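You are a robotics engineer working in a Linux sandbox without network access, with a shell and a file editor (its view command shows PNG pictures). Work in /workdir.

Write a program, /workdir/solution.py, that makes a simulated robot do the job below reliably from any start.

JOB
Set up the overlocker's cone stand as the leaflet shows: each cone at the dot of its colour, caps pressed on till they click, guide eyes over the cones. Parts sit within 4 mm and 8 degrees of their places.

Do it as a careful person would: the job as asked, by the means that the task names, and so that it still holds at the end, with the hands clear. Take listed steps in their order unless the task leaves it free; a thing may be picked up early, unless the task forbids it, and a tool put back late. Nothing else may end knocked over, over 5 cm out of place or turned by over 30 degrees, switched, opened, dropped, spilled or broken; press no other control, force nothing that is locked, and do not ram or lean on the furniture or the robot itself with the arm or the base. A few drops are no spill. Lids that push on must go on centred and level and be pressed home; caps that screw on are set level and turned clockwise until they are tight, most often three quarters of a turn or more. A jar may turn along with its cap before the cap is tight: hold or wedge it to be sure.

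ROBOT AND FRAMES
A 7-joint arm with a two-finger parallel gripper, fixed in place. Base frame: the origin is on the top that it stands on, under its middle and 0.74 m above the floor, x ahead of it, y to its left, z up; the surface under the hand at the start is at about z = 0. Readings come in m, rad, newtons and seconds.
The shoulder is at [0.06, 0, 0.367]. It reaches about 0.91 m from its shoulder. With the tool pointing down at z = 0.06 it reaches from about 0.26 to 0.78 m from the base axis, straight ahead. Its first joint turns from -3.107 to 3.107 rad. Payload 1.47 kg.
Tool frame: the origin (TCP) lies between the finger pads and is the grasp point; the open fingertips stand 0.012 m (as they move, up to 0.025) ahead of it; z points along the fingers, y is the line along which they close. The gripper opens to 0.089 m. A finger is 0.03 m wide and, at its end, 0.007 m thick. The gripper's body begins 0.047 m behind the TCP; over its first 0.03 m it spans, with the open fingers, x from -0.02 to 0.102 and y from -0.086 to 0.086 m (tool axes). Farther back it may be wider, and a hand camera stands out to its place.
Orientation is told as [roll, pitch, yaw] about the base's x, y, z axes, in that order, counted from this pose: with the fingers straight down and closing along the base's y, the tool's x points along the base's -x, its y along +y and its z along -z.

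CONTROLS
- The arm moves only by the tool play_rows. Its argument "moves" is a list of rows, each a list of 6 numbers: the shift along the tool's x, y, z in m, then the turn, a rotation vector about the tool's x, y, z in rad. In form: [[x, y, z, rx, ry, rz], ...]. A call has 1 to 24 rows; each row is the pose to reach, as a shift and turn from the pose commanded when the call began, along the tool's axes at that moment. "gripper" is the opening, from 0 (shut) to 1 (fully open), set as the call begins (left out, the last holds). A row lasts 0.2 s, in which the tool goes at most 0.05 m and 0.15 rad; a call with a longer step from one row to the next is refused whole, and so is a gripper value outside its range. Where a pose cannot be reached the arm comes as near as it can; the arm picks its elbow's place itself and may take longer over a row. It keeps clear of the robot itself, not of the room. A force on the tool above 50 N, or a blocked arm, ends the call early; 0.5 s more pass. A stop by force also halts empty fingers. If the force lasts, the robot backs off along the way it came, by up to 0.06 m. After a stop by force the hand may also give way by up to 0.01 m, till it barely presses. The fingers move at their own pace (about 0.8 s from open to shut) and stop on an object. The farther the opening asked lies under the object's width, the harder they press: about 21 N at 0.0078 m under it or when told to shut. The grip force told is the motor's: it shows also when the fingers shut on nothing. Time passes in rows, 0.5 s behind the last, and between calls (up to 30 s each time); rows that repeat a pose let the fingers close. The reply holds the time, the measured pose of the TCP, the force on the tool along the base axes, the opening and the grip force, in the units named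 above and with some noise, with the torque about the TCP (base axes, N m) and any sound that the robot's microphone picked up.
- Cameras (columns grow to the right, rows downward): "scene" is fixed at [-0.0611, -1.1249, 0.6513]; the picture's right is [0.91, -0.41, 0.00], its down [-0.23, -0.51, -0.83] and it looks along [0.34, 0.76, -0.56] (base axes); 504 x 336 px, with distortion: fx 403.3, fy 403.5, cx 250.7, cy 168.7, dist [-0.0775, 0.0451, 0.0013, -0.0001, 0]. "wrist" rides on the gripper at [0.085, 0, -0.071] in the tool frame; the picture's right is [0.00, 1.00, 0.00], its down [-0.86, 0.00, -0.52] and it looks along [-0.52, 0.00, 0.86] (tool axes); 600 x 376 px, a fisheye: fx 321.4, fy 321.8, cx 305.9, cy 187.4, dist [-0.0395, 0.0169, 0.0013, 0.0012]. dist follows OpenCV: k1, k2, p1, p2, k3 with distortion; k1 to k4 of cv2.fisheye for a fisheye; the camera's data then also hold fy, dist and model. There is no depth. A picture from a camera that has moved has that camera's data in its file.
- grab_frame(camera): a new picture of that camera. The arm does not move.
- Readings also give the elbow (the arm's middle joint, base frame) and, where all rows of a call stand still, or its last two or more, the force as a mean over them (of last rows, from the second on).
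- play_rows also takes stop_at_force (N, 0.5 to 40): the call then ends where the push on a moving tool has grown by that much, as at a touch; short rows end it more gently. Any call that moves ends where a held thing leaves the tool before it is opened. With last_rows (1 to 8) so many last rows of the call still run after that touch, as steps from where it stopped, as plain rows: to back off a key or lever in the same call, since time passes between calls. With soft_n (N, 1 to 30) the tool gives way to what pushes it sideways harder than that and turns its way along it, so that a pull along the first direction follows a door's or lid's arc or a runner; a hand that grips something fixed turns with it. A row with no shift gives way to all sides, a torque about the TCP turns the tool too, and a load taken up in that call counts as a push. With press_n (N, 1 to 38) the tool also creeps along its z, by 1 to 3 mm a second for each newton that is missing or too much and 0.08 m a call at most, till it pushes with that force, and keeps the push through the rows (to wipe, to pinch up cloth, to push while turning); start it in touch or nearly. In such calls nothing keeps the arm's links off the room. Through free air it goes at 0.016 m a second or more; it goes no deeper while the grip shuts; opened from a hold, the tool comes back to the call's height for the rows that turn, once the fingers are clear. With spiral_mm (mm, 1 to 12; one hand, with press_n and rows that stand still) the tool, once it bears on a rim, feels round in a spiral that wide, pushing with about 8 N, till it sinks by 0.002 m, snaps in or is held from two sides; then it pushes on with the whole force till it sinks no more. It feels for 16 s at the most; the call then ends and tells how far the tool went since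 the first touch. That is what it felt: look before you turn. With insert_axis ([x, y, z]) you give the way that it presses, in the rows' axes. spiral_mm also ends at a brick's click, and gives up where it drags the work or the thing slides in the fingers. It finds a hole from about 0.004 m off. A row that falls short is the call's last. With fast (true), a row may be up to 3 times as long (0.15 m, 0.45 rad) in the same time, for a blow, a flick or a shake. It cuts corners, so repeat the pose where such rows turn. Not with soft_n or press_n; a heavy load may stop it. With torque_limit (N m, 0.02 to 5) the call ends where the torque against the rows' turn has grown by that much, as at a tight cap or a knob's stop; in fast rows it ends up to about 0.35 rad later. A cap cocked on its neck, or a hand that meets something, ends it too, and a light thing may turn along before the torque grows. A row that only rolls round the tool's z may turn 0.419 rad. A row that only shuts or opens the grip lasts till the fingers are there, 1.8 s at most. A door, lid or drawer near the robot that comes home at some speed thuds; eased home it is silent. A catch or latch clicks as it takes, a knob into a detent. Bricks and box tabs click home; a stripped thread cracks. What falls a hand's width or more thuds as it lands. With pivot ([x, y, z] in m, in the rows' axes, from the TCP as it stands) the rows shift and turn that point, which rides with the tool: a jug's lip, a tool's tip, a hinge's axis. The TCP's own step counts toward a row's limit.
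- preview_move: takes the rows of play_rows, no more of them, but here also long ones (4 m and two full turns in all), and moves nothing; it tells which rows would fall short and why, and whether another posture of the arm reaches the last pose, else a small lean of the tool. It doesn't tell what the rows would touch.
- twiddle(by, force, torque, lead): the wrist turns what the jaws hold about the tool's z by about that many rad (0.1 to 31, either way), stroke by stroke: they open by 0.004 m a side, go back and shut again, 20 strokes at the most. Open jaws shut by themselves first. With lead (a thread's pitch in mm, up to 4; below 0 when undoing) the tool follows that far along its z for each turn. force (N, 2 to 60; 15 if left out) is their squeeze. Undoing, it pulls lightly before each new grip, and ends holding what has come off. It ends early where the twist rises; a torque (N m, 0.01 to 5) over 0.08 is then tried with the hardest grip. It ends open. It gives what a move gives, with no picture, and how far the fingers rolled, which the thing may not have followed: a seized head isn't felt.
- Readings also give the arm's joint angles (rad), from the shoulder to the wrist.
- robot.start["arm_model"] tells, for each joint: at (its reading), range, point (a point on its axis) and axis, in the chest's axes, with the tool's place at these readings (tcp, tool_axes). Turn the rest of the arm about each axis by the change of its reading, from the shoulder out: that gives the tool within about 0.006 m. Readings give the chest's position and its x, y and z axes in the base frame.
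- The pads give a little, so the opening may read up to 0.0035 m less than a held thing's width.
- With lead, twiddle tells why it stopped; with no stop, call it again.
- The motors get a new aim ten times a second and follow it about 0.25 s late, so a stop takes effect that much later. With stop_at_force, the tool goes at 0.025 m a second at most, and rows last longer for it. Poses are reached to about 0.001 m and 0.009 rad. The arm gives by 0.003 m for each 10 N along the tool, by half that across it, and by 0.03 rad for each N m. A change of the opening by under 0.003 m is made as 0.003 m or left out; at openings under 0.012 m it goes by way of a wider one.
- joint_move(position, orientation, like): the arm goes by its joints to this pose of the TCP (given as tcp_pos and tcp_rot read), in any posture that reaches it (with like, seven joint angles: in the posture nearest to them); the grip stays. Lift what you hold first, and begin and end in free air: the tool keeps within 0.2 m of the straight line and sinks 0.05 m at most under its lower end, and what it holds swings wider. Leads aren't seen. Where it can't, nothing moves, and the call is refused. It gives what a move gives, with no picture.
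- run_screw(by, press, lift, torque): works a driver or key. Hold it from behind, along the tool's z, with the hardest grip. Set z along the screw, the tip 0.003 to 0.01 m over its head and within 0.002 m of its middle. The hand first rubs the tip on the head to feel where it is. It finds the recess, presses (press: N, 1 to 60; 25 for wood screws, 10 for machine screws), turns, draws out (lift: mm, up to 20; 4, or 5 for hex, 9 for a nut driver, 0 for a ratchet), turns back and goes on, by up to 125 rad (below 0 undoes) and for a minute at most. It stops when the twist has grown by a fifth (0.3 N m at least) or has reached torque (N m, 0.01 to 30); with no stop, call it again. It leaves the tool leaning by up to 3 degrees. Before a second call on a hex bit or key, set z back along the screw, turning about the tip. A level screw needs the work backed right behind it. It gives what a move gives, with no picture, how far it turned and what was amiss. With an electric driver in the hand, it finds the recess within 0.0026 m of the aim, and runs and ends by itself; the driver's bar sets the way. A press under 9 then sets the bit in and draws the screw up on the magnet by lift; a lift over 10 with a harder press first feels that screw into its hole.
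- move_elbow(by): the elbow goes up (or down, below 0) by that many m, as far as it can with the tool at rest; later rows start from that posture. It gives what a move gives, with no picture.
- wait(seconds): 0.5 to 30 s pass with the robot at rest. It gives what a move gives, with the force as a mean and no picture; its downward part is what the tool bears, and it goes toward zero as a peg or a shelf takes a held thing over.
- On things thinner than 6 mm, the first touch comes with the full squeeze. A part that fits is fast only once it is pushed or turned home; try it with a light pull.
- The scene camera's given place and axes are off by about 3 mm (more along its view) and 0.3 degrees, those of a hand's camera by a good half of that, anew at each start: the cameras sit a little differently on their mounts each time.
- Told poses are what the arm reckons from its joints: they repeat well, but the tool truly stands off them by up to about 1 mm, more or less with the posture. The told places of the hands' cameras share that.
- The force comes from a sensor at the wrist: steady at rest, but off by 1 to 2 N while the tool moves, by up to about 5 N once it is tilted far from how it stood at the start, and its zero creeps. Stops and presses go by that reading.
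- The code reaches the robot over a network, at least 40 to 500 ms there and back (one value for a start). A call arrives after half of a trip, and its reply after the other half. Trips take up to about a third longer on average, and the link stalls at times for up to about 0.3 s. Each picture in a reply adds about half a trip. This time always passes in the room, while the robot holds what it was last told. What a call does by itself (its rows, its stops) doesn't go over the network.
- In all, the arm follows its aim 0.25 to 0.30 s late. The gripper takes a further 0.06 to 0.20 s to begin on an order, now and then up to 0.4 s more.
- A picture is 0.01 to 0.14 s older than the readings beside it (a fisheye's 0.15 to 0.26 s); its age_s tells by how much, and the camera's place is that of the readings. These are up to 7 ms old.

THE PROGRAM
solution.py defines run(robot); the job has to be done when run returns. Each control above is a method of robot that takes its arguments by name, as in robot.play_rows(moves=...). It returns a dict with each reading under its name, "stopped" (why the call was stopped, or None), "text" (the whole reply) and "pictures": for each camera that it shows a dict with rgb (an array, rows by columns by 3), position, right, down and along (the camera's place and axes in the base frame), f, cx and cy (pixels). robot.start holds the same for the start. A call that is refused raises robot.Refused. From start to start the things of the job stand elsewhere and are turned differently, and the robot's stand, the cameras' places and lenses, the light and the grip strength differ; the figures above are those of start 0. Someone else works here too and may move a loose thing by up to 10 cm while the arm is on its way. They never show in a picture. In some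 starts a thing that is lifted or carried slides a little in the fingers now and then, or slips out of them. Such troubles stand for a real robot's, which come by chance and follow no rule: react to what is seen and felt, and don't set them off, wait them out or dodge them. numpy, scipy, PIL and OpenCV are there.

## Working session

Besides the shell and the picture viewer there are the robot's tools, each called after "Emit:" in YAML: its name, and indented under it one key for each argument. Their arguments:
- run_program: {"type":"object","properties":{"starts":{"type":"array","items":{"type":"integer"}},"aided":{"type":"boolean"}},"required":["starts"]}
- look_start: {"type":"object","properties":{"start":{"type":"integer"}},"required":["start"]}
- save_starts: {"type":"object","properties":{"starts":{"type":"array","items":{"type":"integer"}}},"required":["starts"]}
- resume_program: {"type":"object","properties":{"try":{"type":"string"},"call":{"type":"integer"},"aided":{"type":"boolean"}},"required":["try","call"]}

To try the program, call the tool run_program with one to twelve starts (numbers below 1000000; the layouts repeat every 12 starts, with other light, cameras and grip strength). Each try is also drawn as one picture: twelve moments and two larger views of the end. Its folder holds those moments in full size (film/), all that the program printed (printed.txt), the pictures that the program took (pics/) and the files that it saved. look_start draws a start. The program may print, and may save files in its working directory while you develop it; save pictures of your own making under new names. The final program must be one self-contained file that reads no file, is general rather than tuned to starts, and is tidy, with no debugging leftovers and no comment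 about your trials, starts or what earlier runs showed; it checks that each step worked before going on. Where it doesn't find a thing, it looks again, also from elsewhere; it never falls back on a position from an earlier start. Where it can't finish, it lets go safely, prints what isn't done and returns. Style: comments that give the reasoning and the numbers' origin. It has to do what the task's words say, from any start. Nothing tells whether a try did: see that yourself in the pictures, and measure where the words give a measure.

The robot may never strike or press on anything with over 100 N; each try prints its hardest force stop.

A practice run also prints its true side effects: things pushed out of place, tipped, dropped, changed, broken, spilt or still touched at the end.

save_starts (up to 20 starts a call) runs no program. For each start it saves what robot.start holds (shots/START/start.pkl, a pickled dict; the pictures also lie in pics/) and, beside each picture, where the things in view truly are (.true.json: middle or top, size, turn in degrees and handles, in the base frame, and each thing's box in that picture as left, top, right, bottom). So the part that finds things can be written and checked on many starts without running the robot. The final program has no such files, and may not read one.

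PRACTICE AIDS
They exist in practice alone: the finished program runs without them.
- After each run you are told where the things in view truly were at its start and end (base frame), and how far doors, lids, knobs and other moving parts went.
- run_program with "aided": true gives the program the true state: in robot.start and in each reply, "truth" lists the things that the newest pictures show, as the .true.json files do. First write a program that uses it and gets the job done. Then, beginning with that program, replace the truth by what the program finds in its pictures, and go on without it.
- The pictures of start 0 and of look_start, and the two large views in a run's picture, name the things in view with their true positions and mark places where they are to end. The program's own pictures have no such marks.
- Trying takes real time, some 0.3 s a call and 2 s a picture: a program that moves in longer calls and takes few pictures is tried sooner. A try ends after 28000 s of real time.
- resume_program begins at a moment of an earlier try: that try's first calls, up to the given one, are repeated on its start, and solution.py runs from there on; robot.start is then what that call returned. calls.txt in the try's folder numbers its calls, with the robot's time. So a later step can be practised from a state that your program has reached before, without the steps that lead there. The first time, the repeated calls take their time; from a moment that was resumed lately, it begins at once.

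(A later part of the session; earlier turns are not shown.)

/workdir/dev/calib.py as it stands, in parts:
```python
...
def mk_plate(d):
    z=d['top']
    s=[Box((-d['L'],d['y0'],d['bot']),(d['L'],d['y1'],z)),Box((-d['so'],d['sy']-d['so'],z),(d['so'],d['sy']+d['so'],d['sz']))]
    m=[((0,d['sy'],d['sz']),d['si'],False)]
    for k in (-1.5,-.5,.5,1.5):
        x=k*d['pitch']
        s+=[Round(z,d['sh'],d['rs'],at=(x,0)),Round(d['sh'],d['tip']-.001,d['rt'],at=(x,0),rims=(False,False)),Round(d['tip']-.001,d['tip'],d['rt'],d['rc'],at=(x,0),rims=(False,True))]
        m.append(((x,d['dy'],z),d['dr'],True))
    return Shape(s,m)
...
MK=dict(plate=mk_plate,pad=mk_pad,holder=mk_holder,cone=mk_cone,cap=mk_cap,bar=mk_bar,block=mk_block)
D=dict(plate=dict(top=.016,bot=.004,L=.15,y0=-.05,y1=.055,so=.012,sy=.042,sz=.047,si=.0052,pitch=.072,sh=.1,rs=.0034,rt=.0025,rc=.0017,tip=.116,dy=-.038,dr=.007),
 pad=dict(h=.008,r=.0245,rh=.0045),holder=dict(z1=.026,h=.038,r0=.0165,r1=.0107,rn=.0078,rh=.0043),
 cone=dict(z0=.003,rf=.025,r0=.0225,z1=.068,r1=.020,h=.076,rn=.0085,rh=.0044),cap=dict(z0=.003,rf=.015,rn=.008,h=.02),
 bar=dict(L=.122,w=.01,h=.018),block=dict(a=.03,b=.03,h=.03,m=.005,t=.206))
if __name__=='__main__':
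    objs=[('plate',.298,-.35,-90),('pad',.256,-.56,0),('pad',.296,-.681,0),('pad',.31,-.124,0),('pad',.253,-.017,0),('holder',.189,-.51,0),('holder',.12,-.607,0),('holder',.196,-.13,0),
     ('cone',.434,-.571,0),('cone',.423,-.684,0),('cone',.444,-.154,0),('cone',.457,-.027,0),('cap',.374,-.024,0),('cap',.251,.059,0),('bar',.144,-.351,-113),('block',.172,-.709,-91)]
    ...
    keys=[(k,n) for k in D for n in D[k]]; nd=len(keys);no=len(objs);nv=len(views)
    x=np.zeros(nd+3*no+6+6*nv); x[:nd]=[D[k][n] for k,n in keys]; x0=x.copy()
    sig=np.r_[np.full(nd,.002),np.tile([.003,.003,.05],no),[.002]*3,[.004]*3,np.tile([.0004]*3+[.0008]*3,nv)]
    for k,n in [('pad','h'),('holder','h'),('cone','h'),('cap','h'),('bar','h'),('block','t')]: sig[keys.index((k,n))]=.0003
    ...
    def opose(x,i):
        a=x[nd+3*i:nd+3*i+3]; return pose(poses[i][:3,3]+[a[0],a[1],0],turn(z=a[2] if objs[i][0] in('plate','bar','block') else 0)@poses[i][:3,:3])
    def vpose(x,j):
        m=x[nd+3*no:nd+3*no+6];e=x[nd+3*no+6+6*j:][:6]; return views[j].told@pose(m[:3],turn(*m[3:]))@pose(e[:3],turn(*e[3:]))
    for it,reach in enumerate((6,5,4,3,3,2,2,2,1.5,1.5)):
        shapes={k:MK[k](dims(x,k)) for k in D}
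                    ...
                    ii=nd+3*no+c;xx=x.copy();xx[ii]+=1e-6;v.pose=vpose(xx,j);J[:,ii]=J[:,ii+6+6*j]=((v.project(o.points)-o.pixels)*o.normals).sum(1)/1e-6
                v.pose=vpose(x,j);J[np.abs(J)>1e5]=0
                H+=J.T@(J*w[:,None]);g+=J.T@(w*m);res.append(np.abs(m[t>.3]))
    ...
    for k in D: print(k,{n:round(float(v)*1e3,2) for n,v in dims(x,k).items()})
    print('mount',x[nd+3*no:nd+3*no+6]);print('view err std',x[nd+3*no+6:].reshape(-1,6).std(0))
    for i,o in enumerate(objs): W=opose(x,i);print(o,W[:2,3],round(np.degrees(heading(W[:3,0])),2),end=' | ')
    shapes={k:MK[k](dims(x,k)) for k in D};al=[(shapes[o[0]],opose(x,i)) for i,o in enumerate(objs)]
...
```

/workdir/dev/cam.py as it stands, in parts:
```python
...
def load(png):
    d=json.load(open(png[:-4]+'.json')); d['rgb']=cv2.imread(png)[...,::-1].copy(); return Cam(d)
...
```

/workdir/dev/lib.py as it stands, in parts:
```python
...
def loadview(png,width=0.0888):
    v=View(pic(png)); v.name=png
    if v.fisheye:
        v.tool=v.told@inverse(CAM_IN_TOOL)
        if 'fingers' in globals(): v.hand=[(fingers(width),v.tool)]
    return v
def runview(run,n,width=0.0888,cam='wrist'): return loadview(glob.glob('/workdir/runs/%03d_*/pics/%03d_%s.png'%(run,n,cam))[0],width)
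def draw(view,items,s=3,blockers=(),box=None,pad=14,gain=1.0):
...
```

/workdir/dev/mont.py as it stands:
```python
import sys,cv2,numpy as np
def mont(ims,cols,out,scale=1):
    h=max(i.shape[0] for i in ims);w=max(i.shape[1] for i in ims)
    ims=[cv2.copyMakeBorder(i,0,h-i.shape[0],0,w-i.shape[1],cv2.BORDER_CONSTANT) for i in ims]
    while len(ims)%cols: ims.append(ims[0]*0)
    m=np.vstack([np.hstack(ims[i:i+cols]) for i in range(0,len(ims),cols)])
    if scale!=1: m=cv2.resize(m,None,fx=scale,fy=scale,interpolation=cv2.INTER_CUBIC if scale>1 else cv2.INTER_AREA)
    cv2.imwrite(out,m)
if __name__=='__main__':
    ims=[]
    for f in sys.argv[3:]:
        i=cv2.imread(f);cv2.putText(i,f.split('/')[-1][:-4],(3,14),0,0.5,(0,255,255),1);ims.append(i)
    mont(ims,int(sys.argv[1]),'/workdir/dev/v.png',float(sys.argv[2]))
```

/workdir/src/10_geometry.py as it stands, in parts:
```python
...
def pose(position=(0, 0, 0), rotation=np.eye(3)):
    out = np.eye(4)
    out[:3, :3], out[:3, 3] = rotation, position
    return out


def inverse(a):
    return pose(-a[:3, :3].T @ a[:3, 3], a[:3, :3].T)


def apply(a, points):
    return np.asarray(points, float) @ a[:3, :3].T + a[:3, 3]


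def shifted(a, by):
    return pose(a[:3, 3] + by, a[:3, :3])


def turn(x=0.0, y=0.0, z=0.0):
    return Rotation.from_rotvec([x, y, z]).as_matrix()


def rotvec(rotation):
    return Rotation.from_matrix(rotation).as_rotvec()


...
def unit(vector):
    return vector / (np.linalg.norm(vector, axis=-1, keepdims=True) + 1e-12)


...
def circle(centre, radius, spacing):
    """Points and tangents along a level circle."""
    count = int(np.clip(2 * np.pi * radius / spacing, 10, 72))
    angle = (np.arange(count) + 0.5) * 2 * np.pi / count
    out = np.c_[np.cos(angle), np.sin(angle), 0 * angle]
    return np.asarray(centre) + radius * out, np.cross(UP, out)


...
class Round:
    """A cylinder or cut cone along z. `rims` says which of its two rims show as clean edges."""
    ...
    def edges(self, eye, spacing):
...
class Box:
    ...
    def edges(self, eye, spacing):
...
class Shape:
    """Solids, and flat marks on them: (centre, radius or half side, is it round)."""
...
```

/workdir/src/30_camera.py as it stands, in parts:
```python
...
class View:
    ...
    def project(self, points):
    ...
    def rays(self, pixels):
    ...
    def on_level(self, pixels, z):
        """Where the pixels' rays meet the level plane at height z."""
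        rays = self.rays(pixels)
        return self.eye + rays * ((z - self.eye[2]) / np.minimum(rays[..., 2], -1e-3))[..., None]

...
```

View /workdir/dev/v.png

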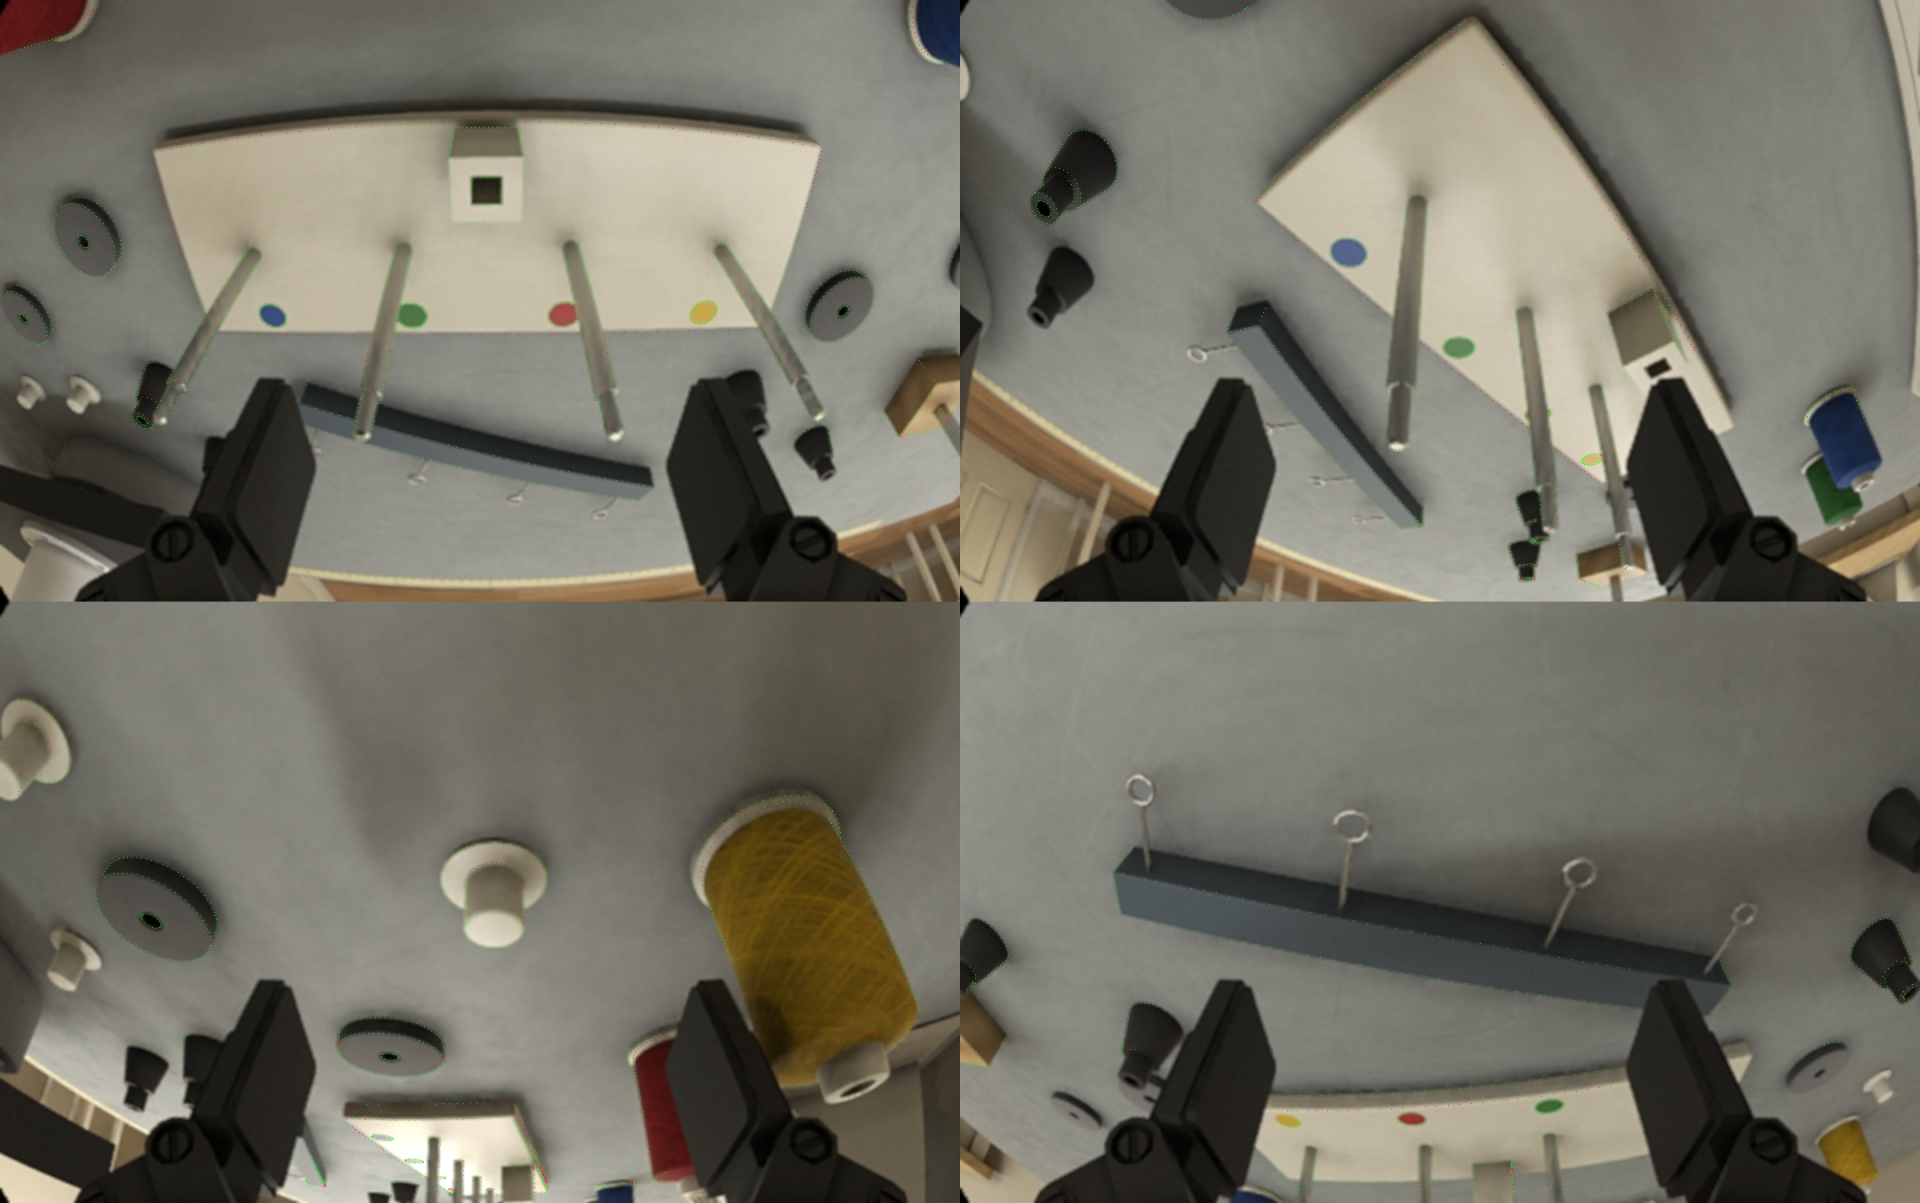

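```bash
cd /workdir/dev; python3 -c "
from calib import *
Dd,vp,op=pickle.load(open('calib.pkl','rb'))
sh=mk_plate(Dd['plate'])
out=[]
for r,n,j,bx in [(6,11,16,(85,60,100,100)),(6,16,17,(180,70,100,100)),(3,18,2,(160,40,110,100)),(6,51,24,(205,300,130,70)),(6,21,18,(380,60,100,100)),(6,16,17,(225,215,100,80))]:
    v=runview(r,n);v.pose=vp[j];im=draw(v,[(sh,op[0])],5);x,y,w,h=bx;out.append(im[y*5:(y+h)*5,x*5:(x+w)*5])
mont(out,3,'v.png',0.85)
"
```

```text
(no output)
```

View /workdir/dev/v.png

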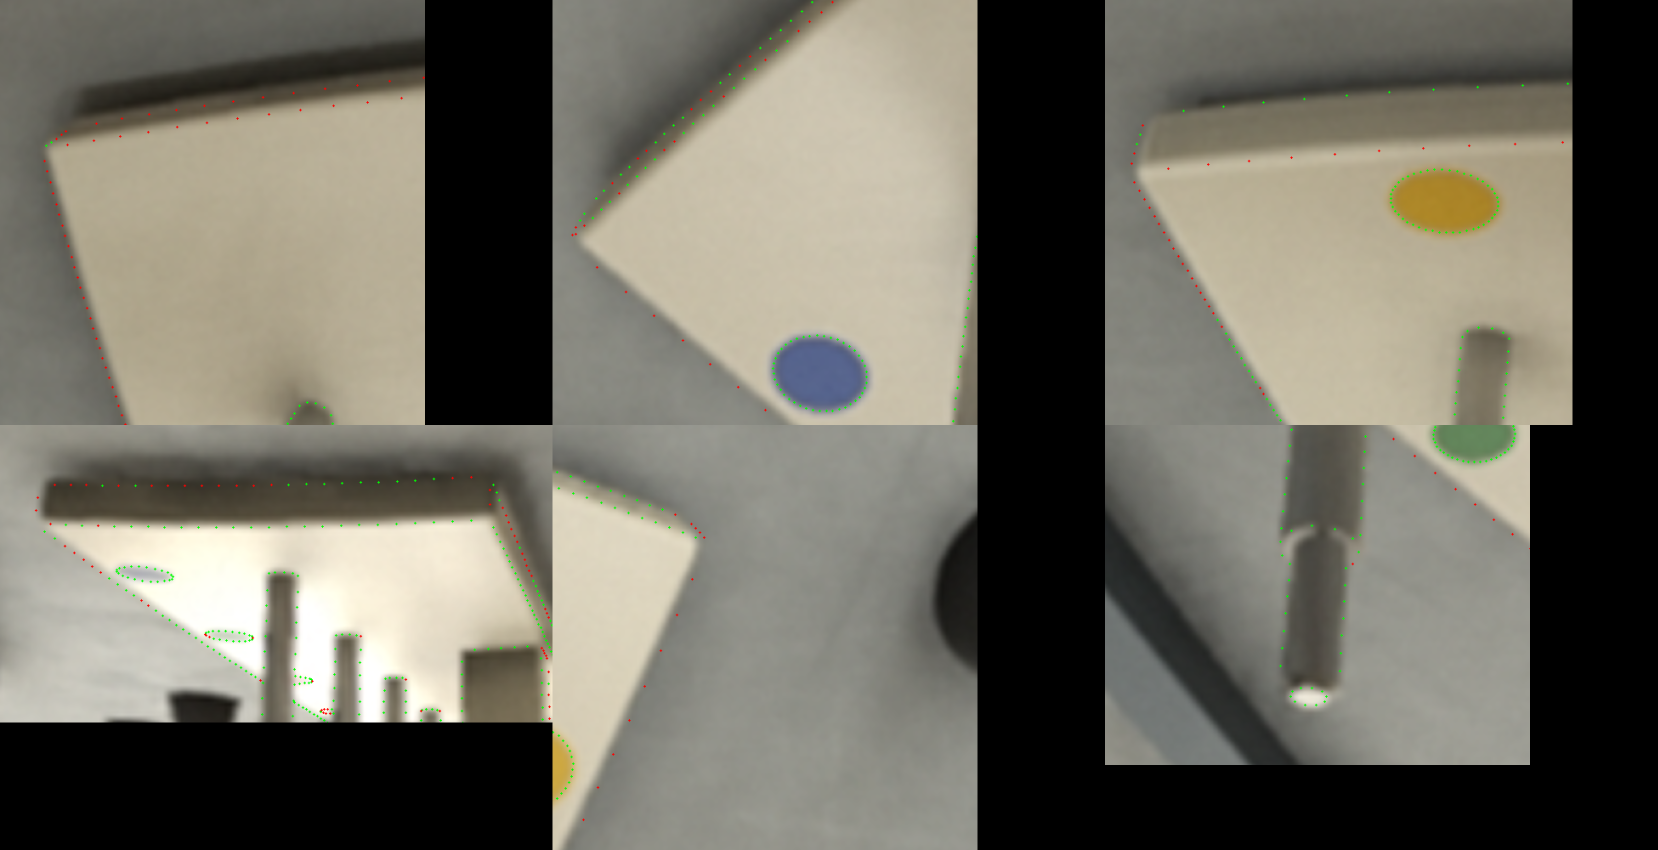

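```bash
cd /workdir/dev; python3 - <<'EOF'
s=open('calib.py').read()
s=s.replace("Box((-d['L'],d['y0'],d['bot']),(d['L'],d['y1'],z))","Box((-d['L'],d['y0'],0.003),(d['L'],d['y1'],d['ez']),foot=False)")
s=s.replace("top=.016,bot=.004,L=.15,y0=-.05,y1=.055","top=.0145,ez=.0135,L=.1497,y0=-.048,y1=.057").replace("sz=.047","sz=.046").replace("sh=.1,","sh=.0995,").replace("tip=.116,dy=-.038","tip=.1155,dy=-.0365")
s=s.replace("z1=.026,h=.038","z1=.024,h=.038").replace("z1=.068,r1=.020","z1=.0655,r1=.020").replace("z0=.003,rf=.015","z0=.0025,rf=.015")
s=s.replace("x=np.zeros(nd+3*no+6+6*nv)","x=np.zeros(nd+3*no+6+6*nv+1)").replace("np.tile([.0004]*3+[.0008]*3,nv)]","np.tile([.0004]*3+[.0008]*3,nv),.002]")
s=s.replace("return views[j].told@pose(m[:3]","return shifted(views[j].told,UP*x[-1])@pose(m[:3]")
s=s.replace("                v.pose=vpose(x,j);J[np","                xx=x.copy();xx[-1]+=1e-6;v.pose=vpose(xx,j);J[:,-1]=((v.project(o.points)-o.pixels)*o.normals).sum(1)/1e-6\n                v.pose=vpose(x,j);J[np")
s=s.replace("x[nd+3*no+6:].reshape(-1,6).std(0))","x[nd+3*no+6:-1].reshape(-1,6).std(0),'dz',x[-1])").replace("=.0003\n","=.0001\n")
s=s.replace("(6,5,4,3,3,2,2,2,1.5,1.5)","(6,5,4,3,3,3,3,3,2.5,2.5,2,2,2,2)").replace("('plate',.298,-.35,-90)","('plate',.299,-.35,-90)")
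s=s.replace("    for i,o in enumerate(objs): W=opose(x,i);print","    for i,o in enumerate(objs[:1]): W=opose(x,i);print")
open('calib.py','w').write(s)
EOF
python3 calib.py; python3 -c "
from calib import *
Dd,vp,op=pickle.load(open('calib.pkl','rb'))
v=runview(6,59);v.pose=vp[25];W=op[14];print()
v2=runview(6,69);v2.pose=vp[27]
def tri(vs,ps):
    A=np.zeros((3,3));b=np.zeros(3)
    for c,uv in zip(vs,ps):
        r=c.rays(uv);M=np.eye(3)-np.outer(r,r);A+=M;b+=M@c.eye
    return np.linalg.solve(A,b)
for a,b in [((371.5,224),(244.5,140)),((481.5,220.5),(112,117.5))]: print(apply(inverse(W),tri([v,v2],[a,b])))
# stand and leaflet
s=runview(3,0,cam='scene');a=runview(3,104);b=runview(3,110);c=runview(6,41);d=runview(6,31)
print('stand',b.on_level((333,107),.107),b.on_level((343,333),.107),a.on_level((353,181),.107),s.on_level((148,94.5),.107),s.on_level((170.3,136.3),.107))
print('leaflet',c.on_level((464,78),0),d.on_level((397,91),0))
for i in (0,3,11):
    s=loadview(f'../shots/{i}/pics/000_scene.png');print(s.eye)
s=runview(3,0,cam='scene');w=runview(2,7);w2=runview(2,4)
f=lambda *a:(np.array(a)+.5)/3-.5
print('leaf top', tri([s,w2],[f(1406,375),(599-549,375-85)]),tri([s,w2],[f(1043,192),(599-20,375-90)]))
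"
```

```text
0 1.0102441306225955; 1 0.3917347267270088; 2 0.23630523681640625; 3 0.20024984329938889; 4 0.192156083881855; 5 0.19066114723682404; 6 0.18978272378444672; 7 0.18940278887748718; 8 0.18555106222629547; 9 0.18193954974412918; 10 0.17683261632919312; 11 0.17360520362854004; 12 0.17244818061590195; 13 0.17182020843029022; 
plate {'top': 13.97, 'ez': 12.72, 'L': 149.74, 'y0': -47.97, 'y1': 57.31, 'so': 12.07, 'sy': 42.04, 'sz': 45.73, 'si': 5.06, 'pitch': 72.02, 'sh': 98.82, 'rs': 3.7, 'rt': 2.57, 'rc': 1.58, 'tip': 114.86, 'dy': -36.52, 'dr': 7.21}
pad {'h': 7.32, 'r': 24.29, 'rh': 4.13}
holder {'z1': 23.8, 'h': 37.76, 'r0': 16.22, 'r1': 10.91, 'rn': 7.71, 'rh': 4.1}
cone {'z0': 3.55, 'rf': 25.09, 'r0': 22.71, 'z1': 64.56, 'r1': 20.36, 'h': 75.49, 'rn': 8.54, 'rh': 4.4}
cap {'z0': 2.16, 'rf': 14.88, 'rn': 7.64, 'h': 19.33}
bar {'L': 121.58, 'w': 9.93, 'h': 17.6}
block {'a': 30.15, 'b': 30.05, 'h': 29.66, 'm': 4.73, 't': 205.92}
mount [-0.0003  0.0005 -0.0003 -0.0046  0.0007 -0.0009]
view err std [0.0003 0.0004 0.0002 0.0011 0.001  0.0007] dz -0.0018376062161075456
('plate', 0.299, -0.35, -90) [ 0.299  -0.3502] -90.04 | 
[ 0.0361 -0.0422  0.0136]
[ 0.1076 -0.0424  0.0143]
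stand [-0.1365 -0.1275  0.107 ] [ 0.1323 -0.1294  0.107 ] [ 0.1341 -0.1291  0.107 ] [0.1354 0.176  0.107 ] [ 0.1316 -0.1412  0.107 ]
leaflet [ 0.5097 -0.2194  0.    ] [ 0.5089 -0.2158  0.    ]
[-0.0611 -1.1249  0.6513]
[-0.2149 -0.9512  0.754 ]
[-0.1643 -1.0211  0.6898]
leaf top [ 0.6673 -0.6259  0.2638] [ 0.6478 -0.2125  0.2654]
```

```bash
cd /workdir/src; cat > 20_shapes.py <<'EOF'
# ---------------------------------------------------------------- the kit
# Sizes come from fitting these shapes to close pictures of the parts (good to about 0.3 mm). Each part has
# its origin in the middle of its foot. The stand's origin is on the table under the middle of the pin row,
# with x along the row and y towards the mast's socket.

PIN_X = (-0.108, -0.036, 0.036, 0.108)
PLATE_TOP, PIN_SHOULDER, PIN_TOP = 0.0142, 0.0991, 0.1151
DOT_Y, DOT_RADIUS = -0.0365, 0.0072
SOCKET_Y, SOCKET_TOP = 0.042, 0.046
MAST_LENGTH, MAST_REST = 0.2, 0.006

STAND = Shape(
    [Box((-0.1497, -0.048, 0.003), (0.1497, 0.0573, 0.0129), foot=False),
     Box((-0.012, SOCKET_Y - 0.012, PLATE_TOP), (0.012, SOCKET_Y + 0.012, SOCKET_TOP))]
    + [solid for x in PIN_X for solid in (
        Round(PLATE_TOP, PIN_SHOULDER, 0.0037, at=(x, 0)),
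        Round(PIN_SHOULDER, PIN_TOP - 0.001, 0.00257, at=(x, 0), rims=(False, False)),
        Round(PIN_TOP - 0.001, PIN_TOP, 0.00257, 0.0016, at=(x, 0), rims=(False, True)))],
    [((0, SOCKET_Y, SOCKET_TOP), 0.0051, False)] + [((x, DOT_Y, PLATE_TOP), DOT_RADIUS, True) for x in PIN_X])

SHAPES = {
    "pad": Shape([Round(0, 0.0074, 0.0243)], [((0, 0, 0.0074), 0.0041, True)]),
    "holder": Shape([Round(0, 0.0238, 0.0162, 0.0109), Round(0.0238, 0.0378, 0.0077)],
                    [((0, 0, 0.0378), 0.0041, True)]),
    "cone": Shape([Round(0, 0.0036, 0.0251, rims=(False, True)), Round(0.0036, 0.0647, 0.0227, 0.0204),
                   Round(0.0647, 0.0756, 0.0085)], [((0, 0, 0.0756), 0.0044, True)]),
    "cap": Shape([Round(0, 0.0022, 0.0149, rims=(False, True)), Round(0.0022, 0.0194, 0.0076)]),
    "mast": Shape([Box((-0.0048, -0.0048, 0), (0.0048, 0.0048, MAST_LENGTH))]),
    # The wire eyes reach 42 mm towards -y, like the pins from the socket; they are too thin to fit.
    "bar": Shape([Box((-0.1216, -0.0099, 0), (0.1216, 0.0099, 0.0177), foot=False)],
                 unseen=[solid for x in PIN_X for solid in (
                     Box((x - 0.001, -0.037, 0.013), (x + 0.001, -0.0099, 0.015)),
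                     Round(0.013, 0.015, 0.0055, at=(x, -SOCKET_Y)))]),
    "block": Shape([Box((-0.03, -0.03, 0), (0.03, 0.03, 0.03), foot=False)]),
}
# The leaflet is an A3 card that leans back by 28 degrees; its origin is the middle of its lower edge.
LEAFLET, LEAFLET_LEAN = Shape([Box((-0.21, 0, 0), (0.21, 0.002, 0.297))]), 0.49

# ---------------------------------------------------------------- the robot's own shape

AXIS = np.array([0.06, 0.0, 0.0])
# The black board that the arm stands on, its pedestal, the arm's column and the pole behind it.
MOUNT = Shape([Box((-0.137, -0.130, 0.066), (0.135, 0.177, 0.108)), Round(0, 0.066, 0.118),
               Round(0.108, 0.122, 0.064, at=AXIS), Round(0.122, 0.42, 0.05, at=AXIS),
               Round(0.108, 1.2, 0.04, at=(-0.1, 0.14))])
FULL_OPENING = 0.0889
CAMERA_AT, CAMERA_LOOKS = np.array([0.085, 0, -0.071]), unit(np.array([-0.516, 0, 0.856]))


def fingertip(opening):
    """How far the fingertips stand ahead of the TCP: they swing on 55 mm links, upright at a 17.8 mm gap."""
    return np.sqrt(0.055 ** 2 - (opening / 2 - 0.0089) ** 2) - 0.03


def fingers(opening):
    """Both fingers with their links, in the tool frame."""
    half, tip = opening / 2, fingertip(opening)
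    spans = ((0.016, half, half + 0.007, tip - 0.039, tip),
             (0.012, half, half + 0.011, tip - 0.039, tip - 0.014),
             (0.016, half + 0.003, half + 0.020, tip - 0.055, tip - 0.037),
             (0.016, min(0.014, half), half + 0.012, -0.08, tip - 0.05),
             (0.009, half + 0.003, half + 0.034, tip - 0.068, tip - 0.047),
             (0.007, 0.03, half + 0.042, -0.098, tip - 0.062))
    return Shape([Box((-x, side * y0, z0), (x, side * y1, z1)) for x, y0, y1, z0, z1 in spans for side in (-1, 1)])


# Palm, housing, wrist, the box on the hand's back, and the camera with its strut (tool frame).
HAND = Shape([Box((-0.021, -0.04, -0.08), (0.021, 0.04, -0.047)), Box((-0.03, -0.048, -0.11), (0.03, 0.048, -0.075)),
              Box((-0.037, -0.048, -0.15), (0.037, 0.048, -0.1)), Round(-0.25, -0.15, 0.042),
              Box((-0.062, -0.02, -0.14), (-0.035, 0.02, -0.095)),
              Box((0.073, -0.013, -0.1), (0.11, 0.013, -0.064)),
              Box((0.03, -0.006, -0.14), (0.06, 0.006, -0.108)), Box((0.055, -0.006, -0.12), (0.085, 0.006, -0.088))])


EOF
cd ../dev; python3 -c "
from lib import *
def wire(view,items,s):
    im=cv2.resize(view.rgb.astype(np.uint8)[...,::-1],None,fx=s,fy=s,interpolation=cv2.INTER_CUBIC);im=(255*(im/255.)**.6).astype(np.uint8)
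    for sh,W in items:
        p,_=sh.edges(apply(inverse(W),view.eye),0.001)
        for q in view.project(apply(W,p)): cv2.circle(im,tuple(int(round(x)) for x in (q+.5)*s-.5),0,(0,0,255),-1)
    return im
R0=np.diag([-1.,1,-1]);T=lambda p,r:pose(p,Rotation.from_euler('xyz',r).as_matrix()@R0)
out=[]
for n,p,r,w in [(3,[0.1076,-0.6605,0.3984],[0,.002,-.3],.0888),(11,[0.1001,-0.6601,0.3604],[0,-.002,1.225],.0888),(15,[0.0997,-0.6587,0.3595],[0.002,-0.075,1.225],.0487),(21,[0.1001,-0.6602,0.36],[0.6,0.002,2.786],.0149)]:
    v=runview(4,n,cam='scene');W=T(p,r);im=wire(v,[(HAND,W),(fingers(w),W),(MOUNT,np.eye(4))],4);out.append(im[0:760,500:1220] if n!=21 else im[100:860,600:1320])
for n,w in [(94,.0708),(105,.022)]:
    v=runview(6,n,w);out.append(wire(v,v.hand,2)[380:,240:960]);
mont([out[0],out[1],out[4],out[2],out[3],out[5]],3,'v.png',0.85)
"
```

```text
(no output)
```

View /workdir/dev/v.png

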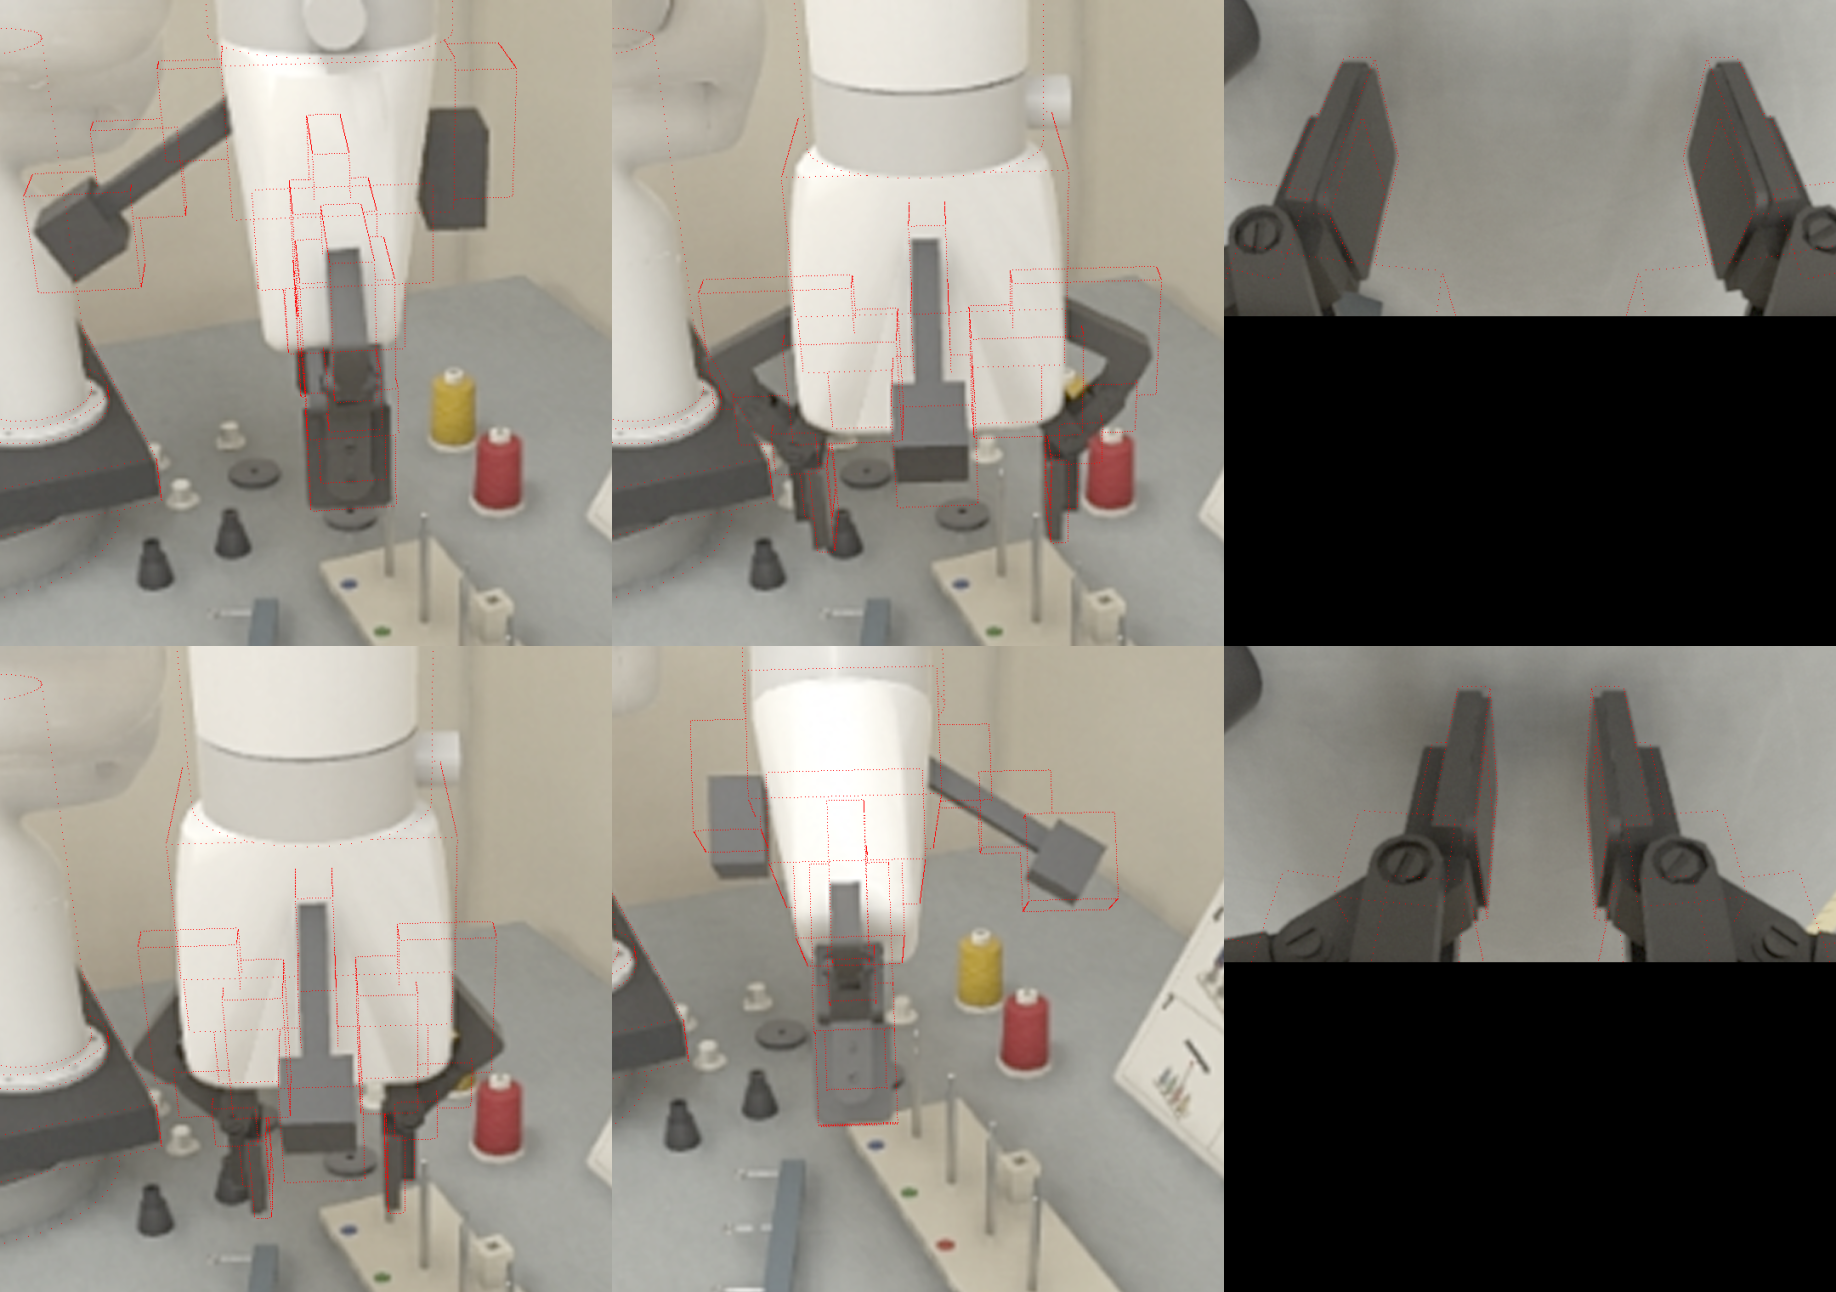

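```bash
cd /workdir/src; python3 - <<'EOF'
s=open('20_shapes.py').read()
s=s.replace("Box((-0.062, -0.02, -0.14), (-0.035, 0.02, -0.095))","Box((-0.057, -0.02, -0.128), (-0.03, 0.02, -0.082))").replace("(0.11, 0.013, -0.064)","(0.106, 0.013, -0.064)")
open('20_shapes.py','w').write(s)
EOF
cat > 40_kinematics.py <<'EOF'
# ---------------------------------------------------------------- the arm's kinematics

class Chain:
    """The arm as the start's arm_model tells it; all methods take stacks of postures or poses."""

    def __init__(self, start):
        model = start["arm_model"]
        chest = pose(start["chest position"], np.array(start["chest axes"], float).T)
        self.zero, self.limits = np.array(model["at"], float), np.array(model["range"], float)
        self.points, self.axes = apply(chest, model["point"]), unit(np.array(model["axis"], float) @ chest[:3, :3].T)
        self.tool = chest @ pose(model["tcp"], Rotation.from_matrix(np.array(model["tool_axes"]).T).as_matrix())

    def forward(self, joints):
        """Tool poses, and each joint's point and axis."""
        moved = np.tile(np.eye(4), (len(joints), 1, 1))
        points, axes = [], []
        for point, axis, angle in zip(self.points, self.axes, (joints - self.zero).T):
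            points.append(moved[:, :3, :3] @ point + moved[:, :3, 3])
            axes.append(moved[:, :3, :3] @ axis)
            cross = np.cross(np.eye(3), axis)
            step = np.tile(np.eye(4), (len(joints), 1, 1))
            step[:, :3, :3] += np.sin(angle)[:, None, None] * cross + (1 - np.cos(angle))[:, None, None] * cross @ cross
            step[:, :3, 3] = point - step[:, :3, :3] @ point
            moved = moved @ step
        return moved @ self.tool, np.stack(points, 1), np.stack(axes, 1)

    def solve(self, tools, joints, rounds=30, upright=0.3):
        """Damped least squares from these postures. The spare freedom draws joint 3 to zero, which keeps
        the elbow above the line from shoulder to wrist. Gives the postures and whether each got there."""
        joints = np.array(joints, float)
        for count in range(rounds + 1):
            now, points, axes = self.forward(joints)
            # A radian counts as 0.25 m, the length of the hand.
            miss = np.c_[tools[:, :3, 3] - now[:, :3, 3],
                         0.25 * rotvec(tools[:, :3, :3] @ now[:, :3, :3].transpose(0, 2, 1))]
            if count == rounds:
                return joints, np.linalg.norm(miss, axis=1) < 0.001
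            slope = np.concatenate([np.cross(axes, now[:, None, :3, 3] - points), 0.25 * axes], 2)
            back = slope @ np.linalg.inv(slope.transpose(0, 2, 1) @ slope + 2e-5 * np.eye(6))
            spare = np.zeros_like(joints)
            spare[:, 2] = -upright * joints[:, 2] * (count < rounds - 3)
            step = spare + (back @ (miss - (spare[:, None] @ slope)[:, 0])[..., None])[..., 0]
            step /= np.maximum(1, np.abs(step).max(1, keepdims=True) / 0.4)
            joints = np.clip(joints + step, *self.limits.T)
EOF
cd ../dev; cat > iktest.py <<'EOF'
from lib import *
import re
ch=Chain(pickle.load(open('../shots/0/start.pkl','rb')))
R0=np.diag([-1.,1,-1]);T=lambda p,r:pose(p,Rotation.from_euler('xyz',r).as_matrix()@R0)
L=[]
for l in open('../runs/006_start0/log.txt'):
    if l.split()[0] in('go','jm'):
        a=[np.array(eval(x)) for x in re.findall(r'\[[^\]]*\]',l)[:4]];L.append((float(l.split()[1]),T(a[0],a[1]),a[3]))
for (t0,A,qa),(t1,B,qb) in list(zip(L,L[1:]))[:36]:
    q=qa[None];w=rotvec(A[:3,:3].T@B[:3,:3])
    for s in np.linspace(0,1,21)[1:]:
        q,ok=ch.solve(pose(A[:3,3]+s*(B[:3,3]-A[:3,3]),A[:3,:3]@turn(*(w*s)))[None],q,3,0)
    print(round(t1-t0,1),np.round(qb,2),'pred j3',round(q[0,2],2),'prev',round(qa[2],2),'diff',round(qb[2]-q[0,2],3))
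EOF
python3 iktest.py
```

```text
1.1 [-0.62 -0.42 -0.45  2.55  0.28  0.63 -0.97] pred j3 -0.45 prev -0.45 diff 0.002
1.5 [-0.43 -0.27 -0.8   2.58  0.55  0.62 -1.66] pred j3 -0.82 prev -0.45 diff 0.023
1.7 [-0.25  0.04 -0.95  2.56  1.06  0.62 -2.1 ] pred j3 -0.93 prev -0.8 diff -0.027
1.7 [-0.38 -0.29 -0.84  2.59  0.5   0.62 -1.62] pred j3 -0.82 prev -0.95 diff -0.022
1.9 [-0.4   0.04 -0.5   2.22 -0.07  0.94 -0.86] pred j3 -0.5 prev -0.84 diff 0.005
1.9 [-0.44  0.29 -0.46  2.31  0.08  0.63 -0.94] pred j3 -0.46 prev -0.5 diff -0.001
1.9 [-0.4   0.04 -0.5   2.23 -0.08  0.94 -0.84] pred j3 -0.5 prev -0.46 diff 0.0
2.3 [-0.29 -0.32 -0.38  2.58 -0.4   0.9  -1.3 ] pred j3 -0.38 prev -0.5 diff 0.0
2.3 [-0.29  0.08 -0.43  2.67 -0.42  0.43 -1.23] pred j3 -0.42 prev -0.38 diff -0.007
2.1 [-0.27 -0.31 -0.39  2.57 -0.41  0.9  -1.28] pred j3 -0.39 prev -0.43 diff -0.0
4.3 [-0.54  0.34 -0.61  1.88  0.24  1.09  0.06] pred j3 -0.61 prev -0.39 diff 0.002
2.1 [-0.61  0.56 -0.5   1.96  0.39  0.81 -0.06] pred j3 -0.51 prev -0.61 diff 0.002
2.1 [-0.55  0.34 -0.6   1.88  0.23  1.09  0.05] pred j3 -0.6 prev -0.5 diff 0.003
4.9 [-0.16 -0.09 -0.22  2.37 -0.02  0.86 -1.57] pred j3 -0.23 prev -0.6 diff 0.004
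2.1 [-0.18  0.25 -0.19  2.46  0.12  0.44 -1.67] pred j3 -0.19 prev -0.22 diff 0.0
2.0 [-0.16 -0.08 -0.22  2.37 -0.02  0.86 -1.57] pred j3 -0.23 prev -0.19 diff 0.003
3.2 [-0.18 -0.44 -0.26  2.88  0.55  0.22 -0.96] pred j3 -0.26 prev -0.22 diff -0.006
2.3 [ 1.45 -0.82 -1.92  2.8   0.72 -0.61 -1.5 ] pred j3 -1.92 prev -0.26 diff 0.005
2.3 [-0.21 -0.43 -0.23  2.87  0.59  0.24 -0.99] pred j3 -0.23 prev -1.92 diff 0.002
3.3 [-0.24  0.01  0.37  2.26 -0.35  1.07 -0.86] pred j3 0.39 prev -0.23 diff -0.023
2.1 [-0.19  0.36  0.29  2.32 -0.63  0.75 -0.59] pred j3 0.3 prev 0.37 diff -0.009
2.0 [-0.22  0.01  0.36  2.26 -0.35  1.08 -0.87] pred j3 0.37 prev 0.29 diff -0.01
4.2 [ 0.48 -1.48 -1.    3.16 -1.28  1.01  0.58] pred j3 0.19 prev 0.36 diff -1.187
1.3 [ 0.64 -1.83 -1.25  3.16 -1.57  1.39  0.64] pred j3 -1.08 prev -1.0 diff -0.173
1.4 [ 0.66 -1.78 -1.13  3.14 -1.46  1.36  0.66] pred j3 -1.15 prev -1.25 diff 0.018
3.3 [ 1.31 -1.44 -1.14  2.58 -1.14  1.67 -0.6 ] pred j3 -1.14 prev -1.13 diff -0.004
2.3 [ 1.33 -1.51 -1.83  2.64 -1.77  1.4  -0.56] pred j3 -1.83 prev -1.14 diff -0.001
2.3 [ 1.31 -1.43 -1.14  2.58 -1.13  1.67 -0.59] pred j3 -1.14 prev -1.83 diff 0.0
1.5 [ 1.55 -1.17 -1.15  2.53 -1.13  1.74 -0.42] pred j3 -1.15 prev -1.14 diff 0.0
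2.3 [ 1.72 -1.24 -1.8   2.59 -1.66  1.46 -0.24] pred j3 -1.8 prev -1.15 diff 0.0
3.5 [ 1.21 -1.23 -1.2   2.44 -1.07  1.53  0.57] pred j3 -1.2 prev -1.8 diff -0.001
2.5 [ 0.7  -1.25 -1.25  2.35 -1.12  1.56  0.96] pred j3 -1.25 prev -1.2 diff -0.0
1.1 [ 0.7  -1.24 -1.25  2.35 -1.12  1.56  0.96] pred j3 -1.25 prev -1.25 diff 0.001
2.3 [-0.42 -1.71 -1.33  2.72 -1.18  1.3  -0.45] pred j3 -1.31 prev -1.25 diff -0.027
2.4 [-0.46 -1.66 -1.96  2.7  -1.67  1.02 -0.56] pred j3 -1.95 prev -1.33 diff -0.002
2.2 [-0.44 -1.63 -1.34  2.72 -1.14  1.24 -0.47] pred j3 -1.34 prev -1.96 diff 0.0
```

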